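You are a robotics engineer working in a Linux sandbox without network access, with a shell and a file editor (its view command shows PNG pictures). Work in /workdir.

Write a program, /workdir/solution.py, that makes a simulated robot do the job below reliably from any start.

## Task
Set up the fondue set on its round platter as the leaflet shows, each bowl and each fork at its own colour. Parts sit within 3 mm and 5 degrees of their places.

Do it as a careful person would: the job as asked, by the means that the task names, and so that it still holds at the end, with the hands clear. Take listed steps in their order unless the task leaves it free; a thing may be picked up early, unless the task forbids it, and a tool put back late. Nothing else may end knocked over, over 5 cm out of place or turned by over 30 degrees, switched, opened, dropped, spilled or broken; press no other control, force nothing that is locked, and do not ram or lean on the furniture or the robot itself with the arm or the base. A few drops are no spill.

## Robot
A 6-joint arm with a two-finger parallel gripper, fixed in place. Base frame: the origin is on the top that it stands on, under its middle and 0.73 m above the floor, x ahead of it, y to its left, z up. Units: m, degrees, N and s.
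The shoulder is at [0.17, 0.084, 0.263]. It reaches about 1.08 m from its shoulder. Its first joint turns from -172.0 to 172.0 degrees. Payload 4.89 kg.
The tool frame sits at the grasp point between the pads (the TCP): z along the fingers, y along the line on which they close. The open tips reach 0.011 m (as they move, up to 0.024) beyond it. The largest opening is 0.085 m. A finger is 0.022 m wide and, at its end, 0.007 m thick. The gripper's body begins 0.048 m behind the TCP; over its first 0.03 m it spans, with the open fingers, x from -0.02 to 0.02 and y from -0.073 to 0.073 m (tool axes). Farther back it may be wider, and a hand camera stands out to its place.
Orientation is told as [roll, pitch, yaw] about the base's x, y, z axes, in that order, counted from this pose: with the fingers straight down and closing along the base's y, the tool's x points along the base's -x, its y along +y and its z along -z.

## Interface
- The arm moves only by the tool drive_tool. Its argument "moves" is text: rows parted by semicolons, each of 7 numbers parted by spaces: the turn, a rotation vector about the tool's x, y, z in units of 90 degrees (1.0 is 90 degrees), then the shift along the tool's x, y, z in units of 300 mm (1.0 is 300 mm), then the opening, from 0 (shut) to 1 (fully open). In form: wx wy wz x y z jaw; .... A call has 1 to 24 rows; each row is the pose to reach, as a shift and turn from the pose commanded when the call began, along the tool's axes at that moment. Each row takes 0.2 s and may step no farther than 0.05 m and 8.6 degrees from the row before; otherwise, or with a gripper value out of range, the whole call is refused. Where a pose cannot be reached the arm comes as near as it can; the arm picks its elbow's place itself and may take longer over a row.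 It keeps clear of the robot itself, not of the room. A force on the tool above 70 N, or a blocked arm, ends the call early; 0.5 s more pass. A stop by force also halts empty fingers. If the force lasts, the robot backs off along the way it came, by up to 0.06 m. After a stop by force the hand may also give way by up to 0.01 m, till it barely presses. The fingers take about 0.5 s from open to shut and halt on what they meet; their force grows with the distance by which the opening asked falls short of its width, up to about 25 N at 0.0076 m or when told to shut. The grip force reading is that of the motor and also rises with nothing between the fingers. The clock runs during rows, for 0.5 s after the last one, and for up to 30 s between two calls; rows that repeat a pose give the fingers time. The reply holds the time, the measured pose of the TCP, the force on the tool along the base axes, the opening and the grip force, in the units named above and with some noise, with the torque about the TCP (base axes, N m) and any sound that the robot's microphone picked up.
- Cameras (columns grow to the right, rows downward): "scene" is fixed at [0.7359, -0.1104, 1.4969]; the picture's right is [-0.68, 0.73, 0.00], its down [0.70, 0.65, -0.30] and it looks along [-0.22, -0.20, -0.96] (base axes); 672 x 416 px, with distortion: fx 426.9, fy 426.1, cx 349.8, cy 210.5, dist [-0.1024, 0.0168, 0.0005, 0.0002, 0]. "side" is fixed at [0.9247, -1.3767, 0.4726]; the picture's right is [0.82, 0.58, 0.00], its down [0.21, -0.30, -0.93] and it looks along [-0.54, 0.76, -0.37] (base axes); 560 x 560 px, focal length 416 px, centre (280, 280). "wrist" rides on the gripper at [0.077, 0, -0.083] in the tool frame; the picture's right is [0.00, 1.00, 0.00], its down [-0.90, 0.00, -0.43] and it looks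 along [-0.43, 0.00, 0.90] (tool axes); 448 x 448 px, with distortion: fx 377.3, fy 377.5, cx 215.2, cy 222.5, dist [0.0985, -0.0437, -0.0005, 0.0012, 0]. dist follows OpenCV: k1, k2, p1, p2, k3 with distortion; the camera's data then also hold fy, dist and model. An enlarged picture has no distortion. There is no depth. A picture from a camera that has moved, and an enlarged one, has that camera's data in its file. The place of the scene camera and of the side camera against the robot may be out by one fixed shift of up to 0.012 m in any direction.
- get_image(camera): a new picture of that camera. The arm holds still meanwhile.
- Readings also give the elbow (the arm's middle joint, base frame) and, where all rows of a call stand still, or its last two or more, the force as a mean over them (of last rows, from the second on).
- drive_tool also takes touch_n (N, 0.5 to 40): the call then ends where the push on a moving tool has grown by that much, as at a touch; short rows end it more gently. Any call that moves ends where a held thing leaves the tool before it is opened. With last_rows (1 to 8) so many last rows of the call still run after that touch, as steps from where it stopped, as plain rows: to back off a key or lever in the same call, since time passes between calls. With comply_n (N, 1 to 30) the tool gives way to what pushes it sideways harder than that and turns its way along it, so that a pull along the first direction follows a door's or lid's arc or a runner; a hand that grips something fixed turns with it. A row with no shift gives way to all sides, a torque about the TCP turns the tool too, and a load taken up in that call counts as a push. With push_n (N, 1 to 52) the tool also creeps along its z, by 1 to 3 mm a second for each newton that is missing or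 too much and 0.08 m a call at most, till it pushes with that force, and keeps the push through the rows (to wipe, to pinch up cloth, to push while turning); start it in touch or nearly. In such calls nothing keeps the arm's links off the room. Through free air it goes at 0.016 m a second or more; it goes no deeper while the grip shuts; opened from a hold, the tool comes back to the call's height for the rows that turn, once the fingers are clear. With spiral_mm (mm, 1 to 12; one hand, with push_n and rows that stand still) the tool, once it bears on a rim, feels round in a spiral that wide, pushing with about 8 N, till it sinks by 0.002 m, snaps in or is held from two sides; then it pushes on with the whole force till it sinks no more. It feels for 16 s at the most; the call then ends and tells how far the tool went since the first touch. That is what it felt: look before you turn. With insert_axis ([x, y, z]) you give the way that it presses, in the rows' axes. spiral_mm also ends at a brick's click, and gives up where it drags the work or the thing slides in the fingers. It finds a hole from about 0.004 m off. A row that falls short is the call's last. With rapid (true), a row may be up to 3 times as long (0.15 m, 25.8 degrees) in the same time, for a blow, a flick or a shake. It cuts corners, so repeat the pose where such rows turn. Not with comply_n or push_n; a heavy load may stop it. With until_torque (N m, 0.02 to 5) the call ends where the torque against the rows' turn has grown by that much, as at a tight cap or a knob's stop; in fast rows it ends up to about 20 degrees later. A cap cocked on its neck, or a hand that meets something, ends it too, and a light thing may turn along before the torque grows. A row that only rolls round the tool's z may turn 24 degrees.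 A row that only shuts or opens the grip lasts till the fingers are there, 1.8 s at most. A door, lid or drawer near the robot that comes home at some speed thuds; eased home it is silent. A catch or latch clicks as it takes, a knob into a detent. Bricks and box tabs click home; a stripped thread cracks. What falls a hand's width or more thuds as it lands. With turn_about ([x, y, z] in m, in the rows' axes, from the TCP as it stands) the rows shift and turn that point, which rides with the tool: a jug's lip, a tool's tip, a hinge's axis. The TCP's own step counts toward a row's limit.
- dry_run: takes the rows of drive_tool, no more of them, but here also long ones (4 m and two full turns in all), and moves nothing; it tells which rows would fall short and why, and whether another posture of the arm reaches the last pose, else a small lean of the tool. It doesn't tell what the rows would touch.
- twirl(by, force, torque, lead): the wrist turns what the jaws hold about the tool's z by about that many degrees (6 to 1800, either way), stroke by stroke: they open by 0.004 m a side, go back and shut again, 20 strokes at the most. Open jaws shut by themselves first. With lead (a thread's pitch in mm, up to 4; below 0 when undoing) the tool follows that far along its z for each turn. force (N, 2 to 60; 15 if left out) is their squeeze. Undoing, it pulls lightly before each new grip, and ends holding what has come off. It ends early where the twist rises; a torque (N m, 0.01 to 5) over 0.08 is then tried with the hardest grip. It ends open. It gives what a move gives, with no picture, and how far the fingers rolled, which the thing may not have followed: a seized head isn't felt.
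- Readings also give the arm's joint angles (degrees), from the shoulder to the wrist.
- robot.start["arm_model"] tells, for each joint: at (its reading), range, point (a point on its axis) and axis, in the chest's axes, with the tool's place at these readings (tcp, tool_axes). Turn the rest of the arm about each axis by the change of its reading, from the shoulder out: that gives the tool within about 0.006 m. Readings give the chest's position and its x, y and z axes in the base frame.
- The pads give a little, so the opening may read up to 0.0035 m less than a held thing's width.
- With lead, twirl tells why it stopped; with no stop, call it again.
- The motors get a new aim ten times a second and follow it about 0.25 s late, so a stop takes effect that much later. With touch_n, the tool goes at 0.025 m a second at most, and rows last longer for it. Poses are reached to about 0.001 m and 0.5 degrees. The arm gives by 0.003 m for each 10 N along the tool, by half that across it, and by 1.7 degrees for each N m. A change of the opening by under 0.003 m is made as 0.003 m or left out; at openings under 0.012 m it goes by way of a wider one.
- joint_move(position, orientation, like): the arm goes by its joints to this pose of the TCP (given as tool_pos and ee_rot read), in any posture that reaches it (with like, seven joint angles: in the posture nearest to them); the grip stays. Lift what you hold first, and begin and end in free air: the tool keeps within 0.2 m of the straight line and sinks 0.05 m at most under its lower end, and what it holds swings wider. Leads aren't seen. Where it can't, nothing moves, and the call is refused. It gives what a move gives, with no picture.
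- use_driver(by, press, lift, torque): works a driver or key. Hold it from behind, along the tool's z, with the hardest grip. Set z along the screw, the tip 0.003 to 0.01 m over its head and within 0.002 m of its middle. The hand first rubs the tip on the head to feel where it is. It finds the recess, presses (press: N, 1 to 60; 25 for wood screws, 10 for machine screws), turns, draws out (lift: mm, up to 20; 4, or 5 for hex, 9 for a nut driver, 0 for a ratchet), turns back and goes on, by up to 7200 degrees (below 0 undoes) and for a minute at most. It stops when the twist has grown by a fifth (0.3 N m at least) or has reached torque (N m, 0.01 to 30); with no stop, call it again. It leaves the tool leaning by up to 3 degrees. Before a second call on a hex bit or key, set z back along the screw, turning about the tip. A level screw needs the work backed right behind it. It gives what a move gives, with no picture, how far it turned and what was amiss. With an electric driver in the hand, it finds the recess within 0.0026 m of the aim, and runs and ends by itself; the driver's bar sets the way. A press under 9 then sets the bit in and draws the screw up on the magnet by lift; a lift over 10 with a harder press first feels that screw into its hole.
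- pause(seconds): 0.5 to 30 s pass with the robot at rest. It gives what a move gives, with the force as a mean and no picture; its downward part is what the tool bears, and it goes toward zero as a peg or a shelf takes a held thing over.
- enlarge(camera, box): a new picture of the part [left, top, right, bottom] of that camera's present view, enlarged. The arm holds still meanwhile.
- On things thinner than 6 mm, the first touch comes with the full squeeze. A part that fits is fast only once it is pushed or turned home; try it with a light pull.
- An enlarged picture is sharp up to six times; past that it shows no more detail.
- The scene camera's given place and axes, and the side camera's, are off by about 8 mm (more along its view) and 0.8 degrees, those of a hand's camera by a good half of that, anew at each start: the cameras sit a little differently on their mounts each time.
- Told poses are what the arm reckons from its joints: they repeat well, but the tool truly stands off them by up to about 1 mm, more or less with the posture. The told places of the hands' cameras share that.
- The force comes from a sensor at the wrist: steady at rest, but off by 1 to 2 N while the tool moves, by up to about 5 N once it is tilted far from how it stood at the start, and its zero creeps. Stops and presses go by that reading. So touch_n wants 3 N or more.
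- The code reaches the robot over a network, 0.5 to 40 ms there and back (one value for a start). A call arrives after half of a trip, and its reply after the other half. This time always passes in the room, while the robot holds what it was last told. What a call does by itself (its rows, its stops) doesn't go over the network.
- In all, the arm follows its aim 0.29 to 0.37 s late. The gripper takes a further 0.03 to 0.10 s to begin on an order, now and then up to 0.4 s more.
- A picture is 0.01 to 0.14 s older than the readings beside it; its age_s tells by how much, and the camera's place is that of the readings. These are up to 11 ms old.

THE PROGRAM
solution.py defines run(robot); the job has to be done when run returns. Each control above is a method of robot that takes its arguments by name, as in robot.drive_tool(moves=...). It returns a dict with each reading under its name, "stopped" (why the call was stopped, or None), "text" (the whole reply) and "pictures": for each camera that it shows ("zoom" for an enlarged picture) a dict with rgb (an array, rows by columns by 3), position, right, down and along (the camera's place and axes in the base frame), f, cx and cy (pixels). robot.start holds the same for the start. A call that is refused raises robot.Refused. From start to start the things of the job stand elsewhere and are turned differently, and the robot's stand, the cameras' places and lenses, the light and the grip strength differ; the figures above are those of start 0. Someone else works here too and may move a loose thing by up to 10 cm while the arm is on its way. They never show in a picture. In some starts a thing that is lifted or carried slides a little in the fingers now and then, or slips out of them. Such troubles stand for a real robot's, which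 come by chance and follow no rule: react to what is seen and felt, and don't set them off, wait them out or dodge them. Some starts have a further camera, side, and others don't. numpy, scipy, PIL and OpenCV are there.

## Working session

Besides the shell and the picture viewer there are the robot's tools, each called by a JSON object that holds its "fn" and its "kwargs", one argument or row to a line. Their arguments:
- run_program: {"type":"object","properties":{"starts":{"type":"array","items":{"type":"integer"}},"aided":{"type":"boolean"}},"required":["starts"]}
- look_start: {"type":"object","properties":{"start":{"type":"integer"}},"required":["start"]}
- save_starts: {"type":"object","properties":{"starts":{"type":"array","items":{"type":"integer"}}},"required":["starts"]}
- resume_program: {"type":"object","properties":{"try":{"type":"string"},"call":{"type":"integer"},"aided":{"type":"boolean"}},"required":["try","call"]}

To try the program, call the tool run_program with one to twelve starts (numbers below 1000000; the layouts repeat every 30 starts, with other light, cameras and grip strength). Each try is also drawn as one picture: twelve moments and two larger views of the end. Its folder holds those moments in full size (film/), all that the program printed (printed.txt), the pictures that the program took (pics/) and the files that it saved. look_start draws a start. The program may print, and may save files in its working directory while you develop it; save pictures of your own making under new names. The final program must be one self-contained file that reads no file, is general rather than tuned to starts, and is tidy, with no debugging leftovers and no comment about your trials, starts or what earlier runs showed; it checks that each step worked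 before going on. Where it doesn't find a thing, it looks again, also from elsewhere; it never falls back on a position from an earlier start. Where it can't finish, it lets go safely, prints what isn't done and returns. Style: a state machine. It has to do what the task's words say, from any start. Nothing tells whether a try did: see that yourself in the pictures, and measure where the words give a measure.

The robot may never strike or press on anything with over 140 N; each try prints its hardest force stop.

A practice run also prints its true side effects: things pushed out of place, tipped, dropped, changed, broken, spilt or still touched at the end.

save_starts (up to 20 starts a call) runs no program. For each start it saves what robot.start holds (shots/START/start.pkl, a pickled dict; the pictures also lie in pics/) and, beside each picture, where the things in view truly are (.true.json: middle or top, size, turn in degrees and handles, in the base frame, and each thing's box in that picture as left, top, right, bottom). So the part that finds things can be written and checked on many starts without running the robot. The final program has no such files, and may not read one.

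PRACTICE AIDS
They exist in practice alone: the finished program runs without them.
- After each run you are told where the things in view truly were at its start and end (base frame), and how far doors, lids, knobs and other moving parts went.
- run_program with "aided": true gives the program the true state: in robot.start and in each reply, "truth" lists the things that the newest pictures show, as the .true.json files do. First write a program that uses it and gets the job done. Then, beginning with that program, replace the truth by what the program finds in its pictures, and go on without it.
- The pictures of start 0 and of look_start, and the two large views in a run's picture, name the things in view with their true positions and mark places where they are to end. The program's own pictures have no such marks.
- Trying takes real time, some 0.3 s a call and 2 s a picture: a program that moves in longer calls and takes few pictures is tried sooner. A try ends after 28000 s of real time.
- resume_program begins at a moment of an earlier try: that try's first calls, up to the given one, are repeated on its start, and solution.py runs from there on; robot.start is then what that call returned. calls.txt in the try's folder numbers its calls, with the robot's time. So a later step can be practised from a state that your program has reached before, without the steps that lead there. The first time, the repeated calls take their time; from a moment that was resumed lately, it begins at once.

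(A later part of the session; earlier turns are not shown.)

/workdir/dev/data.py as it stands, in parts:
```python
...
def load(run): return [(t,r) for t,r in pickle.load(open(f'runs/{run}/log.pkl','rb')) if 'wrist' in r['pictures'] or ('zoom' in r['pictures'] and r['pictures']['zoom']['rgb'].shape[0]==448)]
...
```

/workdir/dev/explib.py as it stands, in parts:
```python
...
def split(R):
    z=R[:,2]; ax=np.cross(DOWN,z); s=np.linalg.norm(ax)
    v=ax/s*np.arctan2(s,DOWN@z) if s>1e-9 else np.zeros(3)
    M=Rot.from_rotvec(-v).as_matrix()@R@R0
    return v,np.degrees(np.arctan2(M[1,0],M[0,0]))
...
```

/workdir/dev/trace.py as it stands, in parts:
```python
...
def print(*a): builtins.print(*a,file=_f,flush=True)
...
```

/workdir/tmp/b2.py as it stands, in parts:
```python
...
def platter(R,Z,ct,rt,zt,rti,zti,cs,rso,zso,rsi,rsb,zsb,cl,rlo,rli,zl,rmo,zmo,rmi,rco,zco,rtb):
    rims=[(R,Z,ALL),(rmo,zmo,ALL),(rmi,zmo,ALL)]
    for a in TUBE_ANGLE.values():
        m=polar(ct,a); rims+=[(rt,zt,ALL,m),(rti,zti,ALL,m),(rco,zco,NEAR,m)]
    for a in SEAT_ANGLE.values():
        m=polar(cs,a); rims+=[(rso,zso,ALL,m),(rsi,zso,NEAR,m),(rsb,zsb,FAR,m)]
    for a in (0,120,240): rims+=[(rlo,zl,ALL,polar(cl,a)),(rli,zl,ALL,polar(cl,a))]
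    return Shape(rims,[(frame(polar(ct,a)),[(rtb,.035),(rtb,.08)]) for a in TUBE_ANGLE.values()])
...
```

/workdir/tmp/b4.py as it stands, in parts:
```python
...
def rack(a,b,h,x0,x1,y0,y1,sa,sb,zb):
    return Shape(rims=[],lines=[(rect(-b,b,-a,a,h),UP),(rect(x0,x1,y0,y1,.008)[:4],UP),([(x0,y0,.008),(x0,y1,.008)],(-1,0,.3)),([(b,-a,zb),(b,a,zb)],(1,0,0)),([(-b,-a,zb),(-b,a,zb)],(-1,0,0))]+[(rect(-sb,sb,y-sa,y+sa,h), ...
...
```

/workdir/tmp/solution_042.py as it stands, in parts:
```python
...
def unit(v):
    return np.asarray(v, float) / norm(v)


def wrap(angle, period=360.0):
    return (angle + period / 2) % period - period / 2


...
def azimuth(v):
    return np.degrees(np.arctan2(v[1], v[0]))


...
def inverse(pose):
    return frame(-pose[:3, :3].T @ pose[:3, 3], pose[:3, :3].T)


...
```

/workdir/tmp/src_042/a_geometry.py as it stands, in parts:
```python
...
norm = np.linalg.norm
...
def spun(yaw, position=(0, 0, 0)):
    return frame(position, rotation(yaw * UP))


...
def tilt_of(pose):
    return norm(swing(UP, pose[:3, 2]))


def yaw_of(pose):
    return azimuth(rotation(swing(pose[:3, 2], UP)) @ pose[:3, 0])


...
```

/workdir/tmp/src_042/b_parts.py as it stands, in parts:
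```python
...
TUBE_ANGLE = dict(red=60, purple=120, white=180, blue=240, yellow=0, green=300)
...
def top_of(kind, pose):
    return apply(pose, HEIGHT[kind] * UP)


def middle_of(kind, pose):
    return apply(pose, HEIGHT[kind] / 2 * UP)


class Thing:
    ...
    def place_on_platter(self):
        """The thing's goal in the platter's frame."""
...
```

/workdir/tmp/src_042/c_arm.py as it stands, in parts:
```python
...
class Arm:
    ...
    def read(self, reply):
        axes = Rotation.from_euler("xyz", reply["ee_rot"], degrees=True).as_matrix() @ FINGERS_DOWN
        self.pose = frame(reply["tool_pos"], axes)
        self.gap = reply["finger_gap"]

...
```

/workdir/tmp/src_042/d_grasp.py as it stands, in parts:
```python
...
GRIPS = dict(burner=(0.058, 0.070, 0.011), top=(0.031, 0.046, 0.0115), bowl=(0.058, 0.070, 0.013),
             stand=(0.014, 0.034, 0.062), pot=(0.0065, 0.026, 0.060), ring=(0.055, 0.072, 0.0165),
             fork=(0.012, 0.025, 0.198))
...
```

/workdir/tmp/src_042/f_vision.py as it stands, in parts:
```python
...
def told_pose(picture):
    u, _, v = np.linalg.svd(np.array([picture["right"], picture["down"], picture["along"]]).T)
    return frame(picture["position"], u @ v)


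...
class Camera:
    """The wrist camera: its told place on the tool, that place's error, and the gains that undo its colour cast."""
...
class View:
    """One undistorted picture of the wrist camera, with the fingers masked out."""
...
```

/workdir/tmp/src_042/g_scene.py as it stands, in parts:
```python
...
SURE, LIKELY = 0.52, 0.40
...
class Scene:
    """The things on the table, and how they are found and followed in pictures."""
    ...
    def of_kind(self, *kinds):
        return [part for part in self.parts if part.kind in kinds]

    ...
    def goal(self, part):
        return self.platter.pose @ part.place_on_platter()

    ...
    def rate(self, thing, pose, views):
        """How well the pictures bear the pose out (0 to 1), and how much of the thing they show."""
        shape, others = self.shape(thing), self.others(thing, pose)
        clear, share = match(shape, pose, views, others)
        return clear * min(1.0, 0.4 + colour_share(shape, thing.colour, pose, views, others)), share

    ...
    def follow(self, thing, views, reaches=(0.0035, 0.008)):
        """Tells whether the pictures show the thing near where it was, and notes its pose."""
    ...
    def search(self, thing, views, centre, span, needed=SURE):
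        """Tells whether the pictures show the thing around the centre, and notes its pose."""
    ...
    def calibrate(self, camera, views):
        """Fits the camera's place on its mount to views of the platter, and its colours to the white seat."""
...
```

```bash
cd /workdir && cat src/g_scene.py
```

```text
# ------------------------------------------------------------------ what is known of the table

SURE, LIKELY = 0.52, 0.40


def levelled(kind, pose):
    """The upright pose that has its top where the given one has."""
    return spun(yaw_of(pose), top_of(kind, pose) - HEIGHT[kind] * UP)


def slid(pose, tool, x, z, roll, pitch):
    """A held part's pose after a shift along and a turn about the tool's axes."""
    return tool @ frame((x, 0, z), rotation([roll, pitch, 0])) @ inverse(tool) @ pose


def swung(pose, pivot, end, place):
    """A fork's pose after a swing about one point of its axis that brings another, its end, toward a place."""
    turn = rotation(swing(apply(pose, end) - apply(pose, pivot), place - apply(pose, pivot)))
    return frame(apply(pose, pivot), turn @ pose[:3, :3]) @ frame(-pivot)


def is_glossy(kind, pose, views):
    """Whether the inside shows sharp glints, as a glazed bowl does and the burner's wadding does not."""
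    top, glints = top_of(kind, pose), []
    inside = np.vstack([circle(r, int(r / 0.0004) + 1, top - 0.004 * UP) for r in np.arange(0, 0.019, 0.002)])
    for view in views:
        pixels, seen = view.sight(inside)
        if seen.mean() > 0.8:
            grey, scale = view.rgb.astype(np.float32).mean(2), view.scale(top)
            fine, coarse = (cv2.GaussianBlur(grey, (0, 0), size * scale) for size in (0.0007, 0.002))
            detail = view.sample(fine - coarse, pixels[seen])
            glints.append(detail.max() / (np.median(abs(detail)) + 1e-6))
    return bool(glints) and np.mean(glints) > 10


def is_bare_table(spot, radius, views):
    around = np.vstack([circle(radius, 24, spot), spot])
    shares = [view.sample(view.colour("table"), pixels).mean() / 255
              for view in views for pixels, seen in [view.sight(around)] if seen.all()]
    return bool(shares) and np.median(shares) > 0.9


class Scene:
    """The things on the table, and how they are found and followed in pictures."""

    def __init__(self):
        self.platter, self.rack = Thing("platter"), Thing("rack")
        self.steps = [[Thing("burner")], [Thing("top")], [Thing("bowl", colour) for colour in SEAT_ANGLE],
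                      [Thing("stand")], [Thing("pot")], [Thing("ring")],
                      [Thing("fork", colour) for colour in TUBE_ANGLE]]
        self.parts = [part for step in self.steps for part in step]
        self.things = [self.platter, self.rack, *self.parts]
        self.leaflet, self.table_edge = np.zeros((0, 4)), np.inf

    def of_kind(self, *kinds):
        return [part for part in self.parts if part.kind in kinds]

    def known(self, *skip):
        return [thing for thing in self.things if thing.pose is not None and thing not in skip]

    def space(self, *skip):
        return Space(np.vstack([self.leaflet] + [thing.balls() for thing in self.known(*skip)]))

    def others(self, thing, pose):
        """What may hide the thing at that pose: not something in doubt that was last seen in the same place."""
        return [(other.kind, other.pose) for other in self.known(thing)
                if not other.in_doubt or norm(other.middle - middle_of(thing.kind, pose)) > 0.04]

    def goal(self, part):
        return self.platter.pose @ part.place_on_platter()

    def slots(self):
        return [self.rack.pose @ spun(90, (0, slot, TRAY_TOP)) for slot in SLOTS]

    def shape(self, thing):
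        if thing is not self.platter:
            return SHAPES[thing.kind]
        return platter_shape(tuple(bowl.colour for bowl in self.of_kind("bowl") if not bowl.placed),
                             not self.parts[0].placed)

    def tray_margin(self, point):
        """How far within the tray's edges the point lies."""
        x, y, _ = apply(inverse(self.rack.pose), point)
        return min(x - TRAY[0], TRAY[1] - x, y - TRAY[2], TRAY[3] - y)

    def is_over_platter(self, point):
        return self.platter.pose is not None and norm((point - self.platter.position)[:2]) < 0.14

    def level_under(self, point):
        """The height of what bears a part there; off the platter and tray, between the table's and a mat's."""
        if self.is_over_platter(point):
            return PLATTER_TOP
        return TRAY_TOP if self.tray_margin(point) > 0 else 0.003

    def borne_by(self, thing):
        if thing is self.platter:
            return [part for part in self.parts if part.placed]
        if thing is self.rack and thing.pose is not None:
            return [part for part in self.known(thing, self.platter) if self.tray_margin(part.position) > 0.008]
        return []

    def put(self, thing, pose):
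        """Notes a thing's pose; what it bears goes along with it."""
        for part in self.borne_by(thing):
            part.pose = pose @ inverse(thing.pose) @ part.pose
        thing.pose, thing.in_doubt, thing.looks = pose, False, 0

    def rate(self, thing, pose, views):
        """How well the pictures bear the pose out (0 to 1), and how much of the thing they show."""
        shape, others = self.shape(thing), self.others(thing, pose)
        clear, share = match(shape, pose, views, others)
        return clear * min(1.0, 0.4 + colour_share(shape, thing.colour, pose, views, others)), share

    def examine(self, thing, guess, views, reach, any_yaw=False):
        """The thing's pose near the guess: upright, unless leaning clearly suits the pictures better."""
        kind, shape, others = thing.kind, self.shape(thing), self.others(thing, guess)

        def fitted(pose, spread, reach):
            return fit(shape, pose, views, spread, reach, others, frame(top_of(kind, pose)))

        def fitted_leaning(pose):
            return fitted(fitted(pose, lean, 0.005), lean, 0.0025)

        def clearness(pose):
            return match(shape, pose, views, others)[0]

        def evidence(pose):
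            clear, share = match(shape, pose, views, others)
            return (clear - 0.35) * share

        def with_best_yaw(pose, spread):
            yaws = range(0, SYMMETRY[kind], 3) if any_yaw else range(-14, 15, 2) if kind == "pot" else ()
            return fitted(max((pose @ spun(yaw) for yaw in yaws), key=evidence), spread, 0.0025) if yaws else pose

        if kind in ("platter", "rack", "leaflet"):
            flat = spun(yaw_of(guess), guess[:3, 3] * [1, 1, 0])
            return fitted(flat, [reach / 2, reach / 2, 3e-4, 0.02, 0.02, 300 * reach], reach)
        if kind == "fork":
            middle, cap = 0.05 * UP, FORK_LENGTH * UP
            places = sweep(SHAPES["cap"], thing.colour, [guess], views, 0.012 + reach, 0.001)[:3]
            poses = [guess] + [swung(guess, middle, cap, apply(place, cap)) for place in places]
            return max((fit(shape, pose, views, [0.0015, 0.0015, 0.001, 1, 1, 0.01], 0.0025, others, pose @ frame(cap))
                        for pose in poses), key=lambda pose: self.rate(thing, pose, views)[0])
        is_near = max(view.scale(guess[:3, 3]) for view in views) > 1300
        depth = 0.004 if is_near or kind in LARGE else 0.001
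        level, lean = [reach, reach, depth, 0.1, 0.1, 3], [0.004, 0.004, depth, 8, 8, 3]
        pose = with_best_yaw(fitted(levelled(kind, guess), level, reach), level)
        if self.tray_margin(pose[:3, 3]) > 0.03 and clearness(pose) > 0.55:
            return pose
        leaning = fitted_leaning(guess if tilt_of(guess) > 2 else pose)
        if kind in LARGE and tilt_of(guess) > 2:
            as_before = fitted(guess, [0.002, 0.002, 0.001, 1, 1, 1], 0.0025)
            if clearness(as_before) > max(clearness(pose), clearness(leaning)) - 0.03 and not any_yaw:
                return as_before
        if is_near and kind not in LARGE and 0.4 < clearness(leaning) < 0.72:
            middle = frame(HEIGHT[kind] / 2 * UP)
            tips = (middle @ frame(axes=rotation(polar(16, way))) @ inverse(middle) for way in (0, 90, 180, 270))
            leaning = max(leaning, *(fitted_leaning(pose @ tip) for tip in tips), key=clearness)
        if tilt_of(leaning) > 2:
            leaning = with_best_yaw(leaning, lean)
        gain = 0.025 if kind in LARGE or (is_near and kind != "burner") else 0.09
        return leaning if tilt_of(leaning) > 2 and clearness(leaning) > clearness(pose) + gain else pose

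    def is_bare_seat(self, thing, pose, views):
        """Whether what looks like the thing is rather one of the platter's seats, with nothing in it."""
        seats = [self.platter.pose @ frame(polar(SEAT_CIRCLE, angle)) for angle in SEAT_ANGLE.values()]
        needed = max(0.65, match(SHAPES[thing.kind], pose, views, self.others(thing, pose))[0] - 0.08)
        return any(norm((seat[:3, 3] - middle_of(thing.kind, pose))[:2]) < 0.025
                   and match(SHAPES["seat"], seat, views)[0] > needed for seat in seats)

    def is_possible(self, thing, pose, views):
        """Whether the thing can be there: not sunk into what bears it, nor mistaken for something else."""
        middle = middle_of(thing.kind, pose)
        on_platter = thing in self.parts and self.is_over_platter(middle)
        if min(pose[2, 3], top_of(thing.kind, pose)[2]) < PLATTER_TOP * on_platter - 0.007:
            return False
        if on_platter and thing.kind in ("bowl", "burner") and self.is_bare_seat(thing, pose, views):
            return False
        return all(norm(middle - other.middle) > 0.012 for other in self.known(thing)
                   if not other.in_doubt and {other.kind, thing.kind} != {"stand", "top"})

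    def shows(self, thing, share):
        return share > (0.06 if thing is self.platter else 0.2)

    def is_in_sight(self, thing, views):
        return self.shows(thing, 0.8 * self.rate(thing, thing.pose, views)[1])

    def follow(self, thing, views, reaches=(0.0035, 0.008)):
        """Tells whether the pictures show the thing near where it was, and notes its pose."""
        for reach in reaches:
            pose = self.examine(thing, thing.pose, views, reach)
            rating, share = self.rate(thing, pose, views)
            if rating > LIKELY and self.shows(thing, share) and self.is_possible(thing, pose, views):
                self.put(thing, pose)
                return True
        return False

    def sightings(self, thing, views, centre, span):
        """Places around the centre where the pictures show the thing, as (rating, pose), best first."""
        turn = dict(platter=6, rack=4, pot=12, stand=30, ring=20, top=15).get(thing.kind, 360)
        level = 0.0 if thing.kind in ("platter", "rack") else self.level_under(centre)
        guesses = [spun(yaw, (*centre[:2], level)) for yaw in range(0, SYMMETRY[thing.kind] or 360, turn)]
        least_share, tried, found = dict(pot=0.8, bowl=0.6, burner=0.6).get(thing.kind, 0.3), [], []
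        for guess in sweep(self.shape(thing), thing.colour, guesses, views, span, 0.004):
            if len(tried) < 7 and all(norm(guess - other) > 0.012 for other in tried) and (
                    sum(norm(guess[:3, 3] - other[:3, 3]) < 0.03 for other in tried) < 3):
                tried.append(guess)
                if thing in self.parts:
                    guess = shifted(guess, (self.level_under(guess[:3, 3]) - level) * UP)
                pose = self.examine(thing, guess, views, 0.008, any_yaw=True)
                rating, share = self.rate(thing, pose, views)
                if share > least_share and self.is_possible(thing, pose, views):
                    found.append((rating, pose))
        return sorted(found, key=lambda entry: -entry[0])

    def search(self, thing, views, centre, span, needed=SURE):
        """Tells whether the pictures show the thing around the centre, and notes its pose."""
        for rating, pose in self.sightings(thing, views, centre, span):
            is_pale = thing.name in ("burner", "white bowl")
            if rating > needed and not (is_pale and is_glossy(thing.kind, pose, views) != (thing.kind == "bowl")):
                self.put(thing, pose)
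                return True
        return False

    def search_rack(self, views):
        """Tells by their caps which fork stands in which slot."""
        forks, shape = self.of_kind("fork"), SHAPES["fork"]
        table = []
        for slot in self.slots():
            poses = [slot @ frame(axes=rotation([lean, 0, 0])) for lean in np.arange(-3, 3.1, 1)]
            pose = max(poses, key=lambda pose: match(shape, pose, views)[0])
            table.append((pose, [colour_share(shape, fork.colour, pose, views) for fork in forks]))
        for slot, index in zip(*linear_sum_assignment([shares for _, shares in table], maximize=True)):
            self.put(forks[index], table[slot][0])

    def search_leaflet(self, views):
        """Looks for the leaflet, which faces the platter from somewhere; tells whether it was plain to see."""
        leaflet, best = Thing("leaflet"), SURE
        guesses = [spun(yaw, self.platter.position - polar(0.22, yaw)) for yaw in range(0, 360, 3)]
        for guess in sweep(SHAPES["leaflet"], None, guesses, views, 0.2, 0.008)[:30]:
            leaflet.pose = self.examine(leaflet, guess, views, 0.012)
            rating = self.rate(leaflet, leaflet.pose, views)[0]
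            if rating > best:
                best, self.leaflet = rating, leaflet.balls()
        return best > 0.7

    def search_edge(self, views):
        """Notes how far ahead of the platter the pictures show the table."""
        spots = (self.platter.position + [ahead, aside, 0]
                 for ahead, aside in itertools.product(np.arange(0.15, 0.4, 0.01), (-0.08, 0, 0.08)))
        self.table_edge = max((spot[0] + 0.005 for spot in spots if is_bare_table(spot, 0.005, views)), default=np.inf)

    def free_spots(self, part, views):
        """Places on the bare table around the platter that are out of the tray's way, the nearest first."""
        space, spots = self.space(part), []
        for distance, bearing in itertools.product((0.2, 0.23, 0.26, 0.3), range(0, 360, 6)):
            spot = self.platter.position + polar(distance, bearing)
            if abs(apply(inverse(self.rack.pose), spot)[1]) < TRAY[3] + EXTENT[part.kind] or (
                    load_distance(SOLIDS[part.kind], space.points - spot) - space.radii).min() < 0.022:
                continue
            if is_bare_table(spot, SOLIDS[part.kind][0][2] + 0.012, views):
                spots.append(spot)
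        return [spun(yaw_of(part.pose), spot) for spot in sorted(spots, key=lambda spot: norm(spot - part.position))]

    def calibrate(self, camera, views):
        """Fits the camera's place on its mount to views of the platter, and its colours to the white seat."""
        self.platter.pose = fit(self.shape(self.platter), self.platter.pose, views, [0.01, 0.01, 1e-4, 0.01, 0.01, 2],
                                0.012, camera=camera)
        seat = apply(self.platter.pose, circle(0.012, 12, polar(SEAT_CIRCLE, SEAT_ANGLE["white"], 0.024)))
        whites = np.vstack([view.sample(view.rgb, view.project(seat))[view.sight(seat)[1]] for view in views])
        whites = sorted(whites[whites.min(1) > 0.7 * whites.max(1)].tolist(), key=sum)
        if len(whites) >= 12:
            white = np.median(whites[:len(whites) // 3], 0)
            camera.balance = white.mean() / white
            for view in views:
                view.maps.clear()

    def in_hand(self, part, view):
        """The held part's pose near the one expected, and how well the picture bears it out."""
        shape, tool, others = SHAPES[part.kind], view.tool, self.others(part, part.pose)

        def clearest(poses):
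            return max(poses, key=lambda pose: match(shape, pose, [view])[0])

        if part.kind == "pot":
            rolled = (slid(part.pose, tool, 0, 0, roll, 0) for roll in range(-9, 10, 3))
            found = [clearest(fit(shape, pose, [view], [0.002, 0.002, 0.002, 2, 2, 1.5], 0.0035, (), tool)
                              for pose in rolled)]
        else:
            found = [part.pose] + [fit(shape, part.pose, [view], spread, reach, others, tool) for spread, reach in (
                ([0.001, 0.001, 0.001, 0.5, 1, 0.7], 0.0025), ([0.004, 0.002, 0.005, 2, 6, 3], 0.008))]
        if part.kind == "stand":
            found[1] = clearest(fit(shape, part.pose @ spun(yaw), [view], [0.001, 0.001, 0.003, 0.5, 1, 0.7], 0.0025,
                                    others, tool) for yaw in (0, -2, 2, -4, 4, -6, 6))
        ratings = [self.rate(part, pose, [view])[0] - doubt for pose, doubt in zip(found, (0, 0.02, 0.09))]
        return found[np.argmax(ratings)], max(ratings)

    def fork_in_hand(self, fork, view, tip):
        """The same for a fork: its handle tells how deep it sits, a close-up of its tip how it has swung."""
        handle, tines, held = SHAPES["handle"], SHAPES["tines"], 0.22 * UP
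        found = [fit(handle, fork.pose @ frame(-depth * UP), [view], [0.001, 0.001, 0.002, 0.01, 1, 0.01], 0.0025, (),
                     view.tool) for depth in (0, 0.004, 0.008, 0.012)]
        pose = found[np.argmax(np.array([match(handle, pose, [view])[0] for pose in found]) + [0.15, 0, 0, 0])]
        flat = pose @ spun(azimuth(pose[:3, :3].T @ view.tool[:3, 1]))
        places = sweep(tines, None, [flat @ spun(yaw) for yaw in range(-30, 31, 15)], [tip], 0.018, 0.0004)[:4]
        found = [fit(SHAPES["fork"], swung(frame(pose[:3, 3], place[:3, :3]), held, 0 * UP, place[:3, 3]), [view, tip],
                     [0.0005, 0.0005, 0.0005, 0.3, 0.3, 8], 0.0012, (), view.tool) for place in places]
        return max(((pose, match(tines, pose, [tip])[0]) for pose in found), key=lambda entry: entry[1])

    def search_hand(self, part, view):
        """The pose of a held part that has slid farther in the fingers."""
        shape = SHAPES[part.kind]
        if part.kind == "fork":
            poses = (slid(part.pose, view.tool, 0, 0, 0, pitch) for pitch in np.arange(-20, 20, 0.25))
            return max(poses, key=lambda pose: match(shape, pose, [view])[0])
        if part.kind in ("stand", "pot"):
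            slides = itertools.product((0,), (0, 0.008), range(-30, 31, 10), range(-16, 17, 8))
        else:
            slides = itertools.product((-0.006, 0, 0.006), (0, 0.006, 0.012), (0,), range(-24, 25, 8))
        poses = (fit(shape, slid(part.pose, view.tool, *slide), [view], [0.003, 0.001, 0.003, 2, 4, 3], 0.005, (),
                     view.tool) for slide in slides)
        return max(poses, key=lambda pose: self.rate(part, pose, [view])[0])
```

```bash
cd /workdir && cat dev/data.py tmp/wr.py; cat runs/042_start199/pics/651_wrist.json; ls runs/042_start199/pics | head -40 | tr '\n' ' '; sed -n 300,400p src/h_task.py | head -110
```

```text
import pickle,glob,sys,time
sys.path.insert(0,'dev')
for f in sorted(glob.glob('src/[a-g]_*.py')): exec(compile(open(f).read(),f,'exec'))
from mont import mont
np.set_printoptions(suppress=True,precision=2,linewidth=160)
NAMES={'burner':'spirit burner','top':'burner top','stand':'iron pot stand','pot':'fondue pot','ring':'splash ring','platter':'fondue platter'}
TH=dict(burner=.03,top=.023,bowl=.036,stand=.088,pot=.085,ring=.028,fork=.23,platter=.082)
RUNS=['014_start16']+[f'016_start{s}' for s in (31,32,35,38,39,44)]
def load(run): return [(t,r) for t,r in pickle.load(open(f'runs/{run}/log.pkl','rb')) if 'wrist' in r['pictures'] or ('zoom' in r['pictures'] and r['pictures']['zoom']['rgb'].shape[0]==448)]
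def mkview(r,cam):
    p=list(r['pictures'].values())[0]
    if cam.mount is None: cam.mount=inverse(r['tool'])@told_pose(p)
    return View(p,r['gap'],cam)
def truth(r,name):
    kind=name.split()[-1]; n=NAMES.get(kind) or name.replace(' bowl',' sauce bowl').replace(' fork',' fondue fork')
    for q in r['truth']:
        if q['name']==n: return spun(q['yaw'],q['centre'])@frame([-.048*(kind=="pot"),0,-TH[kind]/2]),q['tilt']
    return None,None
def draw(v,items,k=2,box=None):
    im=cv2.resize(v.rgb,None,fx=k,fy=k,interpolation=cv2.INTER_CUBIC)
    for shape,pose,*o in items:
        for u in (v.edges(shape,pose,*o)[1]+.5)*k-.5: cv2.circle(im,tuple(int(round(a*16)) for a in u),16,(0,255,255),-1,cv2.LINE_AA,4)
    return im
def loadcam(run):
    c=Camera(None); c.error=pickle.load(open('tmp/cams.pkl','rb'))[run]; return c
def scene_at(run,call,state=None):
    c=[s for s in pickle.load(open(f'runs/{run}/states.pkl','rb')) if s[0]<=call and state in(None,s[1])][-1]; d=pickle.loads(c[2])
    S=Scene(); S.leaflet=d['leaflet']; cam=Camera(None); cam.__dict__.update(d['camera'])
    for t,q in zip(S.things,d['things']): t.__dict__.update(q)
    return S,cam,{t.name:t for t in S.things},d
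_L={}
def pics(run,a,b=None):
    if run not in _L: _L.clear(); _L[run]=pickle.load(open(f'runs/{run}/log.pkl','rb'))
    return [(t,r) for t,r in _L[run] if a<=int(t.split('_')[0])<=(b or a)]
def views(run,cam,a,b=None): return [mkview(r,cam) for t,r in pics(run,a,b)]
import json,glob,cv2,numpy as np,sys
run,t0,t1=sys.argv[1],float(sys.argv[2]),float(sys.argv[3]); k=int(sys.argv[4]) if len(sys.argv)>4 else 260
C=[l.split() for l in open(f'runs/{run}/calls.txt') if 'get_image' in l]
ims=[]
for c,f in zip(C,sorted(glob.glob(f'runs/{run}/pics/*_wrist.png'),key=lambda f:int(f.split('/')[-1].split('_')[0]))[1:]):
    if t0<float(c[1])<t1:
        d=json.load(open(f[:-3]+'json')); p=np.array(d['position'])
        im=cv2.resize(cv2.imread(f),(k,k),interpolation=cv2.INTER_AREA)
        cv2.putText(im,f"{f.split('/')[-1][:3]} {c[1]}s %.2f %.2f %.2f"%tuple(p),(3,14),0,.45,(0,255,0),1); ims.append(im)
n=1850//k
while len(ims)%n: ims.append(ims[0]*0)
cv2.imwrite('tmp/a.png',np.vstack([np.hstack(ims[i:i+n]) for i in range(0,len(ims),n)]))
{"position": [0.243, -0.4819, 0.338], "right": [0.6184, 0.7858, 0.0026], "down": [0.7096, -0.5598, 0.4278], "along": [0.3377, -0.2627, -0.9038], "f": 377.3, "cx": 215.2, "cy": 222.5, "fy": 377.5, "dist": [0.0985, -0.0437, -0.0005, 0.0012, 0], "model": "radial", "age_s": 0.05}000_scene.json 000_scene.png 000_side.json 000_side.png 000_wrist.json 000_wrist.png 004_wrist.json 004_wrist.png 006_wrist.json 006_wrist.png 009_wrist.json 009_wrist.png 012_wrist.json 012_wrist.png 014_wrist.json 014_wrist.png 017_wrist.json 017_wrist.png 019_wrist.json 019_wrist.png 022_wrist.json 022_wrist.png 026_wrist.json 026_wrist.png 029_wrist.json 029_wrist.png 031_wrist.json 031_wrist.png 035_wrist.json 035_wrist.png 039_wrist.json 039_wrist.png 042_wrist.json 042_wrist.png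 043_wrist.json 043_wrist.png 046_wrist.json 046_wrist.png 048_wrist.json 048_wrist.png             size = 0.45 if thing.kind in ("platter", "rack", "pot", "fork") else 0.33
            places = [(last + thing.middle[2] * UP, size, 0.13), (last, 0.45, 0.2)] + places
        if thing.placed and thing.looks >= 2:
            thing.in_doubt = False
            return State.SURVEY
        if thing.looks >= len(places):
            return self.give_up(f"the {thing.name} was not found")
        target, distance, span = places[thing.looks]
        yaw = azimuth(target) + (-10, 50, -70)[thing.looks % 3]
        for other in scene.things:
            other.looks += other is thing or other.pose is None
        self.search_parts(self.look(target, distance, [yaw - 30, yaw + 30], 15), target, span)
        return State.SURVEY

    def doubt(self, point, distance):
        for thing in self.scene.known():
            is_held = thing is self.part and self.in_hand is not None
            if norm((thing.position - point)[:2]) < distance and not is_held and not (
                    thing.kind == "fork" and thing is not self.part and not thing.placed) and not (
                    thing.placed and self.bears_a_part(thing)):
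                thing.in_doubt = True

    # -------------------------------------------------------------- deciding what comes next

    def choose(self):
        """Picks the next part of the leaflet's present step, or first makes room for it."""
        scene = self.scene
        self.part = self.spot = self.grip = None
        due = next((left for step in scene.steps if (left := [part for part in step if not part.placed])), None)
        if due is None:
            if self.inspected:
                return State.RETURN_RACK
            self.inspected = True
            self.doubt(scene.platter.position, 0.15)
            return State.SURVEY
        if max(part.tries for part in due) >= MOST_TRIES:
            return self.give_up(f"the {due[0].kind} could not be set in its place")
        if due[0].kind in (*LARGE, "fork"):
            self.rack_goal = max(self.rack_goal, RACK_STOPS[1])
        if self.pull_needed() > 0.008:
            if not self.strays():
                return State.PULL_RACK
            if self.pick(self.strays(), to_park=True):
                return State.APPROACH
        elif self.pick(due) or self.pick(self.neighbours(due), to_park=True):
            return State.APPROACH
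        elif self.pick_leaning_fork(due):
            return State.STRAIGHTEN
        elif self.rack_goal < RACK_STOPS[-1]:
            self.rack_goal = RACK_STOPS[RACK_STOPS.index(self.rack_goal) + 1]
            return State.CHOOSE
        self.part = due[0]
        self.part.tries += 1
        raise Setback(f"there is no room to take hold of the {self.part.name} or what is in its way")

    def pick(self, parts, to_park=False):
        """Settles on the part that is best to take hold of, and on a spot if it is only to be put aside."""
        scene, best = self.scene, -np.inf
        for part in parts:
            for spot in scene.free_spots(part, self.platter_views)[:25] if to_park else [None]:
                goal = scene.goal(part) if spot is None else spot
                score, grip = choose_grip(scene.space(part), part, goal, self.arm.aim)
                if score - part.tries > best:
                    best, self.part, self.spot = score - part.tries, part, spot
                if grip is not None:
                    break
        if self.part is not None and not to_park:
            self.part.tries += 1
        return self.part is not None

    def pick_leaning_fork(self, parts):
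        """Settles on a fork that leaves no room for a finger beside it, and on a grip across the rack."""
        scene = self.scene
        leaning = [(part, slot) for part in parts for slot in scene.slots()
                   if part.kind == "fork" and tilt_of(part.pose) > 1 and norm(part.position - slot[:3, 3]) < 0.01]
        if not leaning:
            return False
        self.part, self.spot = max(leaning, key=lambda entry: tilt_of(entry[0].pose) - entry[0].tries)
        self.part.tries += 1
        self.turn = yaw_of(self.part.pose) - yaw_of(self.spot)
        grips = (spun(yaw - self.turn) @ next(grips_for("fork"))[0] for yaw in (90, -90))
        self.grip = max(grips, key=lambda grip: scene.space(self.part).arm_room(self.part.pose @ grip))
        return True

    def pull_needed(self):
        return self.rack_goal - self.scene.rack.position[0]

    def neighbours(self, parts):
        return [other for other in self.scene.parts if not other.placed and other.kind != "fork" and any(
            other is not part and norm((other.position - part.position)[:2]) < EXTENT[part.kind] + 0.05
            for part in parts)]

    def strays(self):
        """The parts that the tray would shove along rather than carry."""
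        back, found = inverse(self.scene.rack.pose), []
        for part in self.scene.known(self.scene.platter, *self.scene.borne_by(self.scene.rack), self.scene.rack):
            x, y, _ = apply(back, part.position)
            radius = SOLIDS[part.kind][0][2]
            if not part.placed and 0 < x < TRAY[1] + self.pull_needed() + radius + 0.01 and abs(y) < TRAY[3] + radius:
                found.append(part)
        return found
```

```bash
cd /workdir && grep -n "fork" src/b_parts.py src/e_shapes.py src/d_grasp.py | head -40; cat > dev/capmeasure.py <<'EOF'
"""capmeasure.py RUN MFILE: the forks' end offsets, from the tries' own wrist pictures"""
exec(open('dev/data.py').read())
import json,re
MOUNT=told_pose(dict(position=[0.077,0,-0.083],right=[0,1,0],down=[-.9,0,-.43],along=[-.43,0,.9]))
out=[]
for line in open(sys.argv[2]):
    f=[np.array(x.split(),float) for x in line.split('|')]; start=int(f[0][0])
    d=f'runs/{sys.argv[1]}_start{start}/pics/'
    files=sorted(glob.glob(d+'*_wrist.json'),key=lambda f:int(f.split('/')[-1].split('_')[0]))
    P=[json.load(open(x)) for x in files]; cam=Camera(MOUNT)
    def V(i,gap): return View({**P[i],'rgb':cv2.imread(files[i][:-4]+'png')[...,::-1]},gap,cam)
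    S=Scene(); end=spun(f[1][2],(f[1][0]/1e3,-f[1][1]/1e3,0)); S.rack.pose=spun(0,(.3,0,0))
    early=[V(i,.085) for i in range(4,11)]
    S.platter.pose=None; S.search(S.platter,early[:1],end[:3,3],.15,LIKELY) or S.search(S.platter,early[1:2],end[:3,3],.15,LIKELY)
    early=[v for v in early if S.rate(S.platter,S.platter.pose,[v])[1]>.5]
    S.calibrate(cam,early)
    S.platter.pose=end
    for p in S.parts: p.pose=S.goal(p); p.is_set=True; p.in_doubt=False
    S.platter.in_doubt=False; row=[]
    for colour in TUBE_ANGLE:
        fork=[p for p in S.of_kind('fork') if p.colour==colour][0]; top=top_of('fork',end@fork.place_on_platter())
        def aimed(p):
            r=top-p['position']; a=np.array(p['along']); return .12<r@a<.3 and norm(r-(r@a)*a)<.014 and a[2]<-.7
        idx=[i for i,p in enumerate(P) if aimed(p)]
        pairs=[(a,b) for a,b in zip(idx,idx[1:]) if b==a+1 and np.array(P[a]['right'])@P[b]['right']<.8]
        if not pairs: row.append((colour,None)); continue
        vs=[V(i,GRIPS['fork'][1]) for i in pairs[-1]]
        S.platter.pose=end; okp=S.follow(S.platter,vs); fork.pose=S.goal(fork); ok=S.follow(fork,vs)
        g=S.goal(fork); cap=(top_of('fork',fork.pose)-top_of('fork',g))[:2]*1e3
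        mid=(middle_of('fork',fork.pose)-middle_of('fork',g))[:2]*1e3
        tr=None
        order=['red','yellow','green','blue','white']
        if colour in order: tr=(f[8+2*order.index(colour)]*[1,-1]-g[:2,3]*1e3)
        row.append((colour,len(pairs),ok and okp,cap,mid,tilt_of(fork.pose),tr)); out.append((start,*row[-1],yaw_of(S.platter.pose)))
    print(start,' '.join(f"{r[0][:2]}:--" if r[1] is None else f"{r[0][:2]}:n{r[1]}{'' if r[2] else '!'} c{norm(r[3]):.1f} m{norm(r[4]):.1f} t{r[5]:.1f}" for r in row),flush=True)
pickle.dump(out,open(f'tmp/caps{sys.argv[1]}.pkl','wb'))
EOF
time python3 dev/capmeasure.py 042 tmp/m042.txt
```

```text
src/b_parts.py:34:    fork=[upright(0.004, 0, 0.14), upright(0.0065, 0.14, FORK_LENGTH)],
src/b_parts.py:44:SYMMETRY = dict(burner=0, top=45, bowl=0, stand=120, pot=360, ring=60, fork=0, platter=360, rack=360, leaflet=360)
src/b_parts.py:45:HEIGHT = dict(burner=0.030, top=0.023, bowl=0.036, stand=0.088, pot=0.085, ring=0.028, fork=FORK_LENGTH,
src/b_parts.py:112:        if self.kind == "fork":
src/e_shapes.py:135:    fork=Shape(
src/d_grasp.py:8:             fork=(0.012, 0.025, 0.198))
src/d_grasp.py:15:    pitches = dict(fork=(8, 15), ring=(15, 25, 35, 45, 52)).get(kind, (15, 25, 35, 45))
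src/d_grasp.py:16:    yaws = dict(fork=(90, 270), ring=range(0, 360, 6)).get(kind, range(0, 360, 15))
src/d_grasp.py:49:        askew = kind == "fork" and turn % 90 != 0
191 re:n3 c3.8 m3.4 t0.4 pu:n3 c3.9 m2.3 t0.8 wh:n11 c3.6 m2.6 t0.6 bl:n1 c2.3 m1.4 t0.4 ye:n6 c3.7 m2.3 t0.7 gr:n2 c3.3 m2.3 t0.6
193 re:n1 c4.2 m2.0 t1.1 pu:n1 c3.5 m1.9 t0.8 wh:n5 c4.0 m2.0 t1.0 bl:n3 c4.2 m2.1 t1.0 ye:n2 c4.0 m2.2 t0.9 gr:n4 c3.8 m2.6 t0.6
194 re:n1 c2.4 m1.6 t0.4 pu:n2 c4.0 m3.3 t0.4 wh:n4 c3.3 m2.4 t0.5 bl:n23 c3.8 m1.8 t1.0 ye:n2 c3.2 m2.5 t0.4 gr:n5 c4.0 m2.9 t0.6
195 re:n1 c4.1 m2.3 t0.9 pu:n5 c4.0 m3.3 t0.4 wh:n11 c3.8 m3.0 t0.4 bl:n2 c3.4 m2.6 t0.6 ye:n1 c2.2 m1.0 t0.7 gr:n8 c4.0 m2.3 t0.9
196 re:n1 c3.2 m2.2 t0.5 pu:n1 c2.7 m2.2 t0.3 wh:n4 c3.8 m2.1 t0.9 bl:n3 c4.0 m2.0 t1.0 ye:n5 c3.4 m2.9 t0.4 gr:n6 c3.7 m2.5 t0.6
197 re:n3 c3.3 m2.9 t0.3 pu:n1 c3.2 m2.9 t0.2 wh:n1 c3.2 m2.1 t0.7 bl:n1 c2.9 m3.0 t0.1 ye:n1 c2.8 m2.4 t0.2 gr:n1 c2.8 m1.9 t0.5
198 re:n1 c4.0 m2.2 t0.9 pu:n3 c3.3 m2.1 t0.6 wh:n4 c3.9 m2.3 t0.8 bl:n1 c3.8 m2.2 t0.8 ye:n4 c2.7 m1.8 t0.5 gr:n4 c3.9 m2.3 t0.8
199 re:n1 c3.3 m2.3 t0.5 pu:n1 c2.6 m2.0 t0.3 wh:n2 c3.0 m1.7 t0.7 bl:n7 c3.8 m2.0 t0.9 ye:n2 c3.6 m2.1 t0.7 gr:n2 c3.8 m2.7 t0.6
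200 re:n2 c3.5 m2.3 t0.6 pu:n3 c4.0 m2.9 t0.6 wh:n5 c3.1 m1.6 t0.8 bl:n4 c3.5 m1.6 t0.9 ye:n5 c3.3 m2.0 t0.7 gr:n2 c4.2 m2.7 t0.8
201 re:n4 c3.1 m2.0 t0.7 pu:n1 c3.0 m2.6 t0.3 wh:n1 c3.2 m2.9 t0.3 bl:n1 c3.4 m2.0 t0.7 ye:n2 c3.4 m1.8 t0.8 gr:n3 c3.6 m2.4 t0.6
202 re:n1 c3.3 m1.9 t0.7 pu:n4 c3.3 m2.7 t0.3 wh:n16 c3.8 m2.7 t0.8 bl:n5 c4.1 m2.3 t0.9 ye:n2 c3.9 m2.3 t0.9 gr:n3 c3.6 m2.2 t0.8
203 re:n2 c3.7 m2.5 t0.6 pu:n3 c4.2 m2.9 t0.7 wh:n1 c3.1 m1.7 t0.7 bl:n10 c3.7 m1.9 t0.9 ye:n3 c4.1 m2.5 t0.9 gr:n2 c3.6 m2.2 t0.7
real	1m0.315s
user	0m58.012s
sys	0m0.936s
```

```bash
cd /workdir
cat > dev/capseq.py <<'EOF'
"""capseq.py RUN MFILE: every check of every fork"""
exec(open('dev/data.py').read())
import json,re
MOUNT=told_pose(dict(position=[0.077,0,-0.083],right=[0,1,0],down=[-.9,0,-.43],along=[-.43,0,.9]))
out=[]
for line in open(sys.argv[2]):
    f=[np.array(x.split(),float) for x in line.split('|')]; start=int(f[0][0])
    d=f'runs/{sys.argv[1]}_start{start}/pics/'
    files=sorted(glob.glob(d+'*_wrist.json'),key=lambda f:int(f.split('/')[-1].split('_')[0]))
    num=[int(x.split('/')[-1].split('_')[0]) for x in files]
    P=[json.load(open(x)) for x in files]; cam=Camera(MOUNT)
    def V(i,gap): return View({**P[i],'rgb':cv2.imread(files[i][:-4]+'png')[...,::-1]},gap,cam)
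    S=Scene(); end=spun(f[1][2],(f[1][0]/1e3,-f[1][1]/1e3,0)); S.rack.pose=spun(0,(.3,0,0))
    early=[V(i,.085) for i in range(4,11)]
    S.platter.pose=None; S.search(S.platter,early[:1],end[:3,3],.15,LIKELY) or S.search(S.platter,early[1:2],end[:3,3],.15,LIKELY)
    if S.platter.pose is None: print(start,'no platter'); continue
    early=[v for v in early if S.rate(S.platter,S.platter.pose,[v])[1]>.5]
    S.calibrate(cam,early)
    S.platter.pose=end
    for p in S.parts: p.pose=S.goal(p); p.is_set=True; p.in_doubt=False
    S.platter.in_doubt=False
    for colour in TUBE_ANGLE:
        fork=[p for p in S.of_kind('fork') if p.colour==colour][0]; top=top_of('fork',end@fork.place_on_platter())
        def aimed(p):
            r=top-p['position']; a=np.array(p['along']); return .12<r@a<.3 and norm(r-(r@a)*a)<.016 and a[2]<-.7
        idx=[i for i,p in enumerate(P) if aimed(p)]; pairs=[]
        for a,b in zip(idx,idx[1:]):
            if b==a+1 and np.array(P[a]['right'])@P[b]['right']<.8 and num[b]-num[a]<7 and (not pairs or pairs[-1][1]!=a): pairs.append((a,b))
        row=[]; R=None
        for k,(a,b) in enumerate(pairs):
            kind='S' if k and pairs[k-1][1]==a-1 else 'I'
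            if kind=='I':
                T=told_pose(P[a-1])@inverse(MOUNT); yy=unit(T[:3,1]*[1,1,0]); R=np.array([[yy[1],-yy[0],0],yy,[0,0,1]])
            vs=[V(i,GRIPS['fork'][1]) for i in (a,b)]
            S.platter.pose=end; okp=S.follow(S.platter,vs); fork.pose=S.goal(fork); ok=S.follow(fork,vs)
            cap=R@(top_of('fork',fork.pose)-top_of('fork',S.goal(fork)))*1e3
            row.append(f"{kind}({cap[0]:.1f},{cap[1]:.1f}){'' if ok else '!'}"); out.append((start,colour,kind,ok,cap,wrap(azimuth(R[1])-yaw_of(end),360),num[a]))
        fork.pose=S.goal(fork)
        print(start,colour[:2],'%4.0f'%wrap(azimuth(R[1])-yaw_of(end),360) if R is not None else '',' '.join(row),flush=True)
pickle.dump(out,open(f'tmp/capseq{sys.argv[1]}.pkl','wb'))
EOF
time python3 dev/capseq.py 042 tmp/m042.txt; sed -n 1,75p src/d_grasp.py
```

```text
191 re -165 I(-8.7,1.8) S(-3.7,1.0)
191 pu -180 I(-6.7,0.4) S(-3.9,0.6)
191 wh  167 I(-3.2,-4.6) S(-4.8,-1.5) S(-4.6,-1.4) S(-4.3,-1.8) S(-7.5,-1.8) I(-3.6,-0.7)
191 bl -180 I(-2.3,0.5)
191 ye -177 I(17.6,-1.8) S(15.6,1.5) S(-3.5,1.0)
191 gr -179 I(-1.7,-2.8)
193 re    0 I(-4.2,-0.1)
193 pu -180 I(-3.5,0.2)
193 wh  180 I(16.8,-0.1) S(-4.1,-0.3) S(-4.0,-0.3)
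193 bl -180 I(16.7,0.5) S(-4.1,-0.1)
193 ye  178 I(-4.0,-0.0)
193 gr  180 I(-9.1,1.0) S(-3.8,-0.7)
194 re -180 I(-2.4,0.3)
194 pu -180 I(-4.0,-0.5)
194 wh  178 I(-4.4,-0.7) S(-3.3,-0.4)
194 bl -179 I(-4.9,-0.0) S(-5.1,-0.6) S(-10.8,1.1) S(-4.5,-0.0) S(-9.2,-0.8) I(-4.1,-1.8) S(-5.6,-2.3) S(-4.1,-1.6) S(-4.5,-1.8) S(-4.3,-1.7) I(-5.0,-0.6) S(-3.4,-0.1)
194 ye  179 I(-3.2,-0.1)
194 gr    0 I(16.7,-0.1) S(-16.8,0.0) S(-4.0,-0.1)
195 re   -1 I(-4.0,-0.3)
195 pu  180 I(16.8,0.3) S(-4.4,0.1) S(-4.1,0.4)
195 wh -178 I(16.6,0.4) S(-4.9,0.5) S(-4.0,0.2) S(-11.0,0.1) S(-6.3,1.3) I(-3.8,-0.1)
195 bl -179 I(-3.4,0.1)
195 ye  180 I(-1.6,-1.6)
195 gr  179 I(16.7,0.3) S(-4.4,-0.7) S(-4.6,-0.8) S(-3.9,-0.8)
196 re  180 I(-3.2,-0.2)
196 pu  179 I(-2.6,0.3)
196 wh  179 I(-4.2,-0.2) S(-3.9,-0.2)
196 bl  180 I(17.2,0.1) S(-3.9,0.5)
196 ye   -0 I(16.6,0.2) S(-9.3,0.3) S(-3.6,0.1)
196 gr -180 I(16.8,0.2) S(-5.6,-0.4) S(-4.0,-0.4)
197 re -179 I(16.7,0.3) I(-3.2,0.5)
197 pu   -4 I(-3.2,-0.1)
197 wh  180 I(-2.6,1.9)
197 bl    1 I(-2.8,-0.7)
197 ye   -0 I(-2.7,-0.6)
197 gr  180 I(-2.2,-1.8)
198 re    1 I(-4.0,0.1)
198 pu -180 I(16.4,-0.5) S(-3.2,-0.3)
198 wh  180 I(-4.3,-0.6) S(-4.0,-0.1)
198 bl -180 I(-3.8,-0.2)
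198 ye -179 I(-4.9,0.1) S(-2.7,0.4)
198 gr  180 I(16.2,-0.4) S(-3.9,-0.4)
199 re -180 I(-3.3,-0.1)
199 pu    0 I(-2.5,-0.4)
199 wh  179 I(-3.1,0.0)
199 bl  165 I(14.0,-3.4) S(-4.0,-1.6) S(-4.2,-1.5) S(-3.7,-0.9)
199 ye -180 I(-3.6,0.0)
199 gr -180 I(-3.7,-0.8)
200 re -179 I(-3.5,-0.3)
200 pu  -14 I(16.2,4.0) S(-3.9,-1.1)
200 wh -180 I(16.8,0.3) S(-4.1,0.3) S(-3.2,0.1)
200 bl -179 I(-10.2,0.5) S(-3.5,0.2)
200 ye -165 I(14.7,-5.1) S(14.5,-5.7) S(-0.1,3.6)
200 gr -179 I(-4.1,-0.2)
201 re -178 I(-4.3,-0.1) S(-3.1,-0.5)
201 pu -180 I(-3.1,0.3)
201 wh    1 I(-3.1,-0.7)
201 bl -179 I(-3.4,-0.3)
201 ye -179 I(-3.4,0.4)
201 gr   -1 I(-2.8,0.4) I(-3.3,-1.2)
202 re    0 I(-3.3,-0.4)
202 pu -164 I(-9.4,3.2) S(-3.2,0.8)
202 wh    1 I(16.5,-0.0) S(-4.8,3.0) S(-6.3,-3.5) S(-4.7,1.0) S(-4.3,0.9) I(-2.7,1.4) I(16.5,-0.3) S(-9.0,0.3) S(-3.8,-0.6)
202 bl -180 I(-11.1,0.1) S(-4.5,0.0) S(-4.2,0.2)
202 ye -180 I(-4.0,0.1)
202 gr -180 I(16.4,-0.2) S(-3.8,0.2)
203 re -180 I(-3.6,-0.4)
203 pu   -0 I(16.5,-0.5) S(-4.1,-0.3)
203 wh  180 I(-3.1,0.3)
203 bl -177 I(-4.7,0.3) S(-4.8,-0.2) S(-4.7,-0.4) S(-4.4,-0.0) S(-3.9,-0.2)
203 ye  165 I(16.1,4.6) S(-3.7,-1.2)
203 gr  180 I(-3.6,-0.5)


# ------------------------------------------------------------------ choosing how to hold a part

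# Width between the pads, opening on the way in, and the lowest level the finger tips may reach.
GRIPS = dict(burner=(0.058, 0.070, 0.011), top=(0.031, 0.046, 0.0115), bowl=(0.058, 0.070, 0.013),
             stand=(0.014, 0.034, 0.062), pot=(0.0065, 0.026, 0.060), ring=(0.055, 0.072, 0.0165),
             fork=(0.012, 0.025, 0.198))
APPROACH = 0.06


def grips_for(kind):
    """Tool poses in the part's frame that hold it, with a cost for being unsteady or hard to watch."""
    width, _, floor = GRIPS[kind]
    pitches = dict(fork=(8, 15), ring=(15, 25, 35, 45, 52)).get(kind, (15, 25, 35, 45))
    yaws = dict(fork=(90, 270), ring=range(0, 360, 6)).get(kind, range(0, 360, 15))
    for pitch in (0, *pitches, *np.negative(pitches)):
        lean = np.radians(pitch)
        height = floor + finger_reach(width) * np.cos(lean) + 0.011 * abs(np.sin(lean))
        cost = abs(pitch) / 45 + max(-pitch, 0) / 20
        for yaw in yaws:
            if kind not in ("stand", "pot"):
                yield hand_pose(height * UP, yaw, pitch), cost
            elif kind == "stand" or abs(wrap(yaw)) > 40:
                for side in (90, -90):
                    hides_handle = kind == "pot" and not 0 < wrap(yaw) * side / 90 < 65
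                    rim = LEG_CIRCLE if kind == "stand" else 0.061
                    yield hand_pose(polar(rim, yaw, height), yaw + side, pitch), cost + hides_handle


def backed_off(pose, distance):
    return shifted(pose, -distance * pose[:3, 2])


def room_to_work(space, pose, opening, rise):
    """Room for going in to the pose, opening or shutting there, and lifting."""
    poses = [pose, backed_off(pose, 0.02), backed_off(pose, APPROACH), shifted(pose, rise / 2 * UP),
             shifted(pose, rise * UP)]
    return space.room(poses, opening, give_up=0.0)


def choose_release(space, kind, in_hand, goal, present):
    """Of the turns that leave the goal the same, the one with good room and little turning: score and turn."""
    best = (-np.inf, None)
    present_yaw = lean_and_yaw(present)[1]
    for turn in range(0, 360, SYMMETRY[kind] or 15):
        pose = goal @ spun(turn) @ inverse(in_hand)
        room = room_to_work(space, pose, GRIPS[kind][1], 0.07)
        askew = kind == "fork" and turn % 90 != 0
        score = min(room, 0.012) / 0.003 - abs(lean_and_yaw(pose)[1] - present_yaw) / 240 - askew
        if room > 0 and score > best[0]:
            best = (score, turn)
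    return best


def choose_grip(space, thing, goal, present):
    """The grip that leaves the most room both where the part is and where it is to go: score and grip."""
    present_yaw = lean_and_yaw(present)[1]
    ranked = []
    for grip, cost in grips_for(thing.kind):
        pose = thing.pose @ grip
        room = room_to_work(space, pose, GRIPS[thing.kind][1], 0.07)
        if room > 0:
            cost += abs(lean_and_yaw(pose)[1] - present_yaw) / 480
            cost += 0.8 * sum(norm(pose[:3, :3] - axes) < 0.3 for axes in thing.failed_grips)
            ranked.append((min(room, 0.012) / 0.003 - cost, grip))
    best, best_score = None, -np.inf
    for score, grip in sorted(ranked, key=lambda entry: -entry[0])[:80]:
        if score + 4 <= best_score + 0.15:
            break
        score += choose_release(space, thing.kind, inverse(grip), goal, thing.pose @ grip)[0]
        if score > best_score:
            best, best_score = grip, score
    return best_score, best
real	1m50.569s
user	1m48.870s
sys	0m1.530s
```

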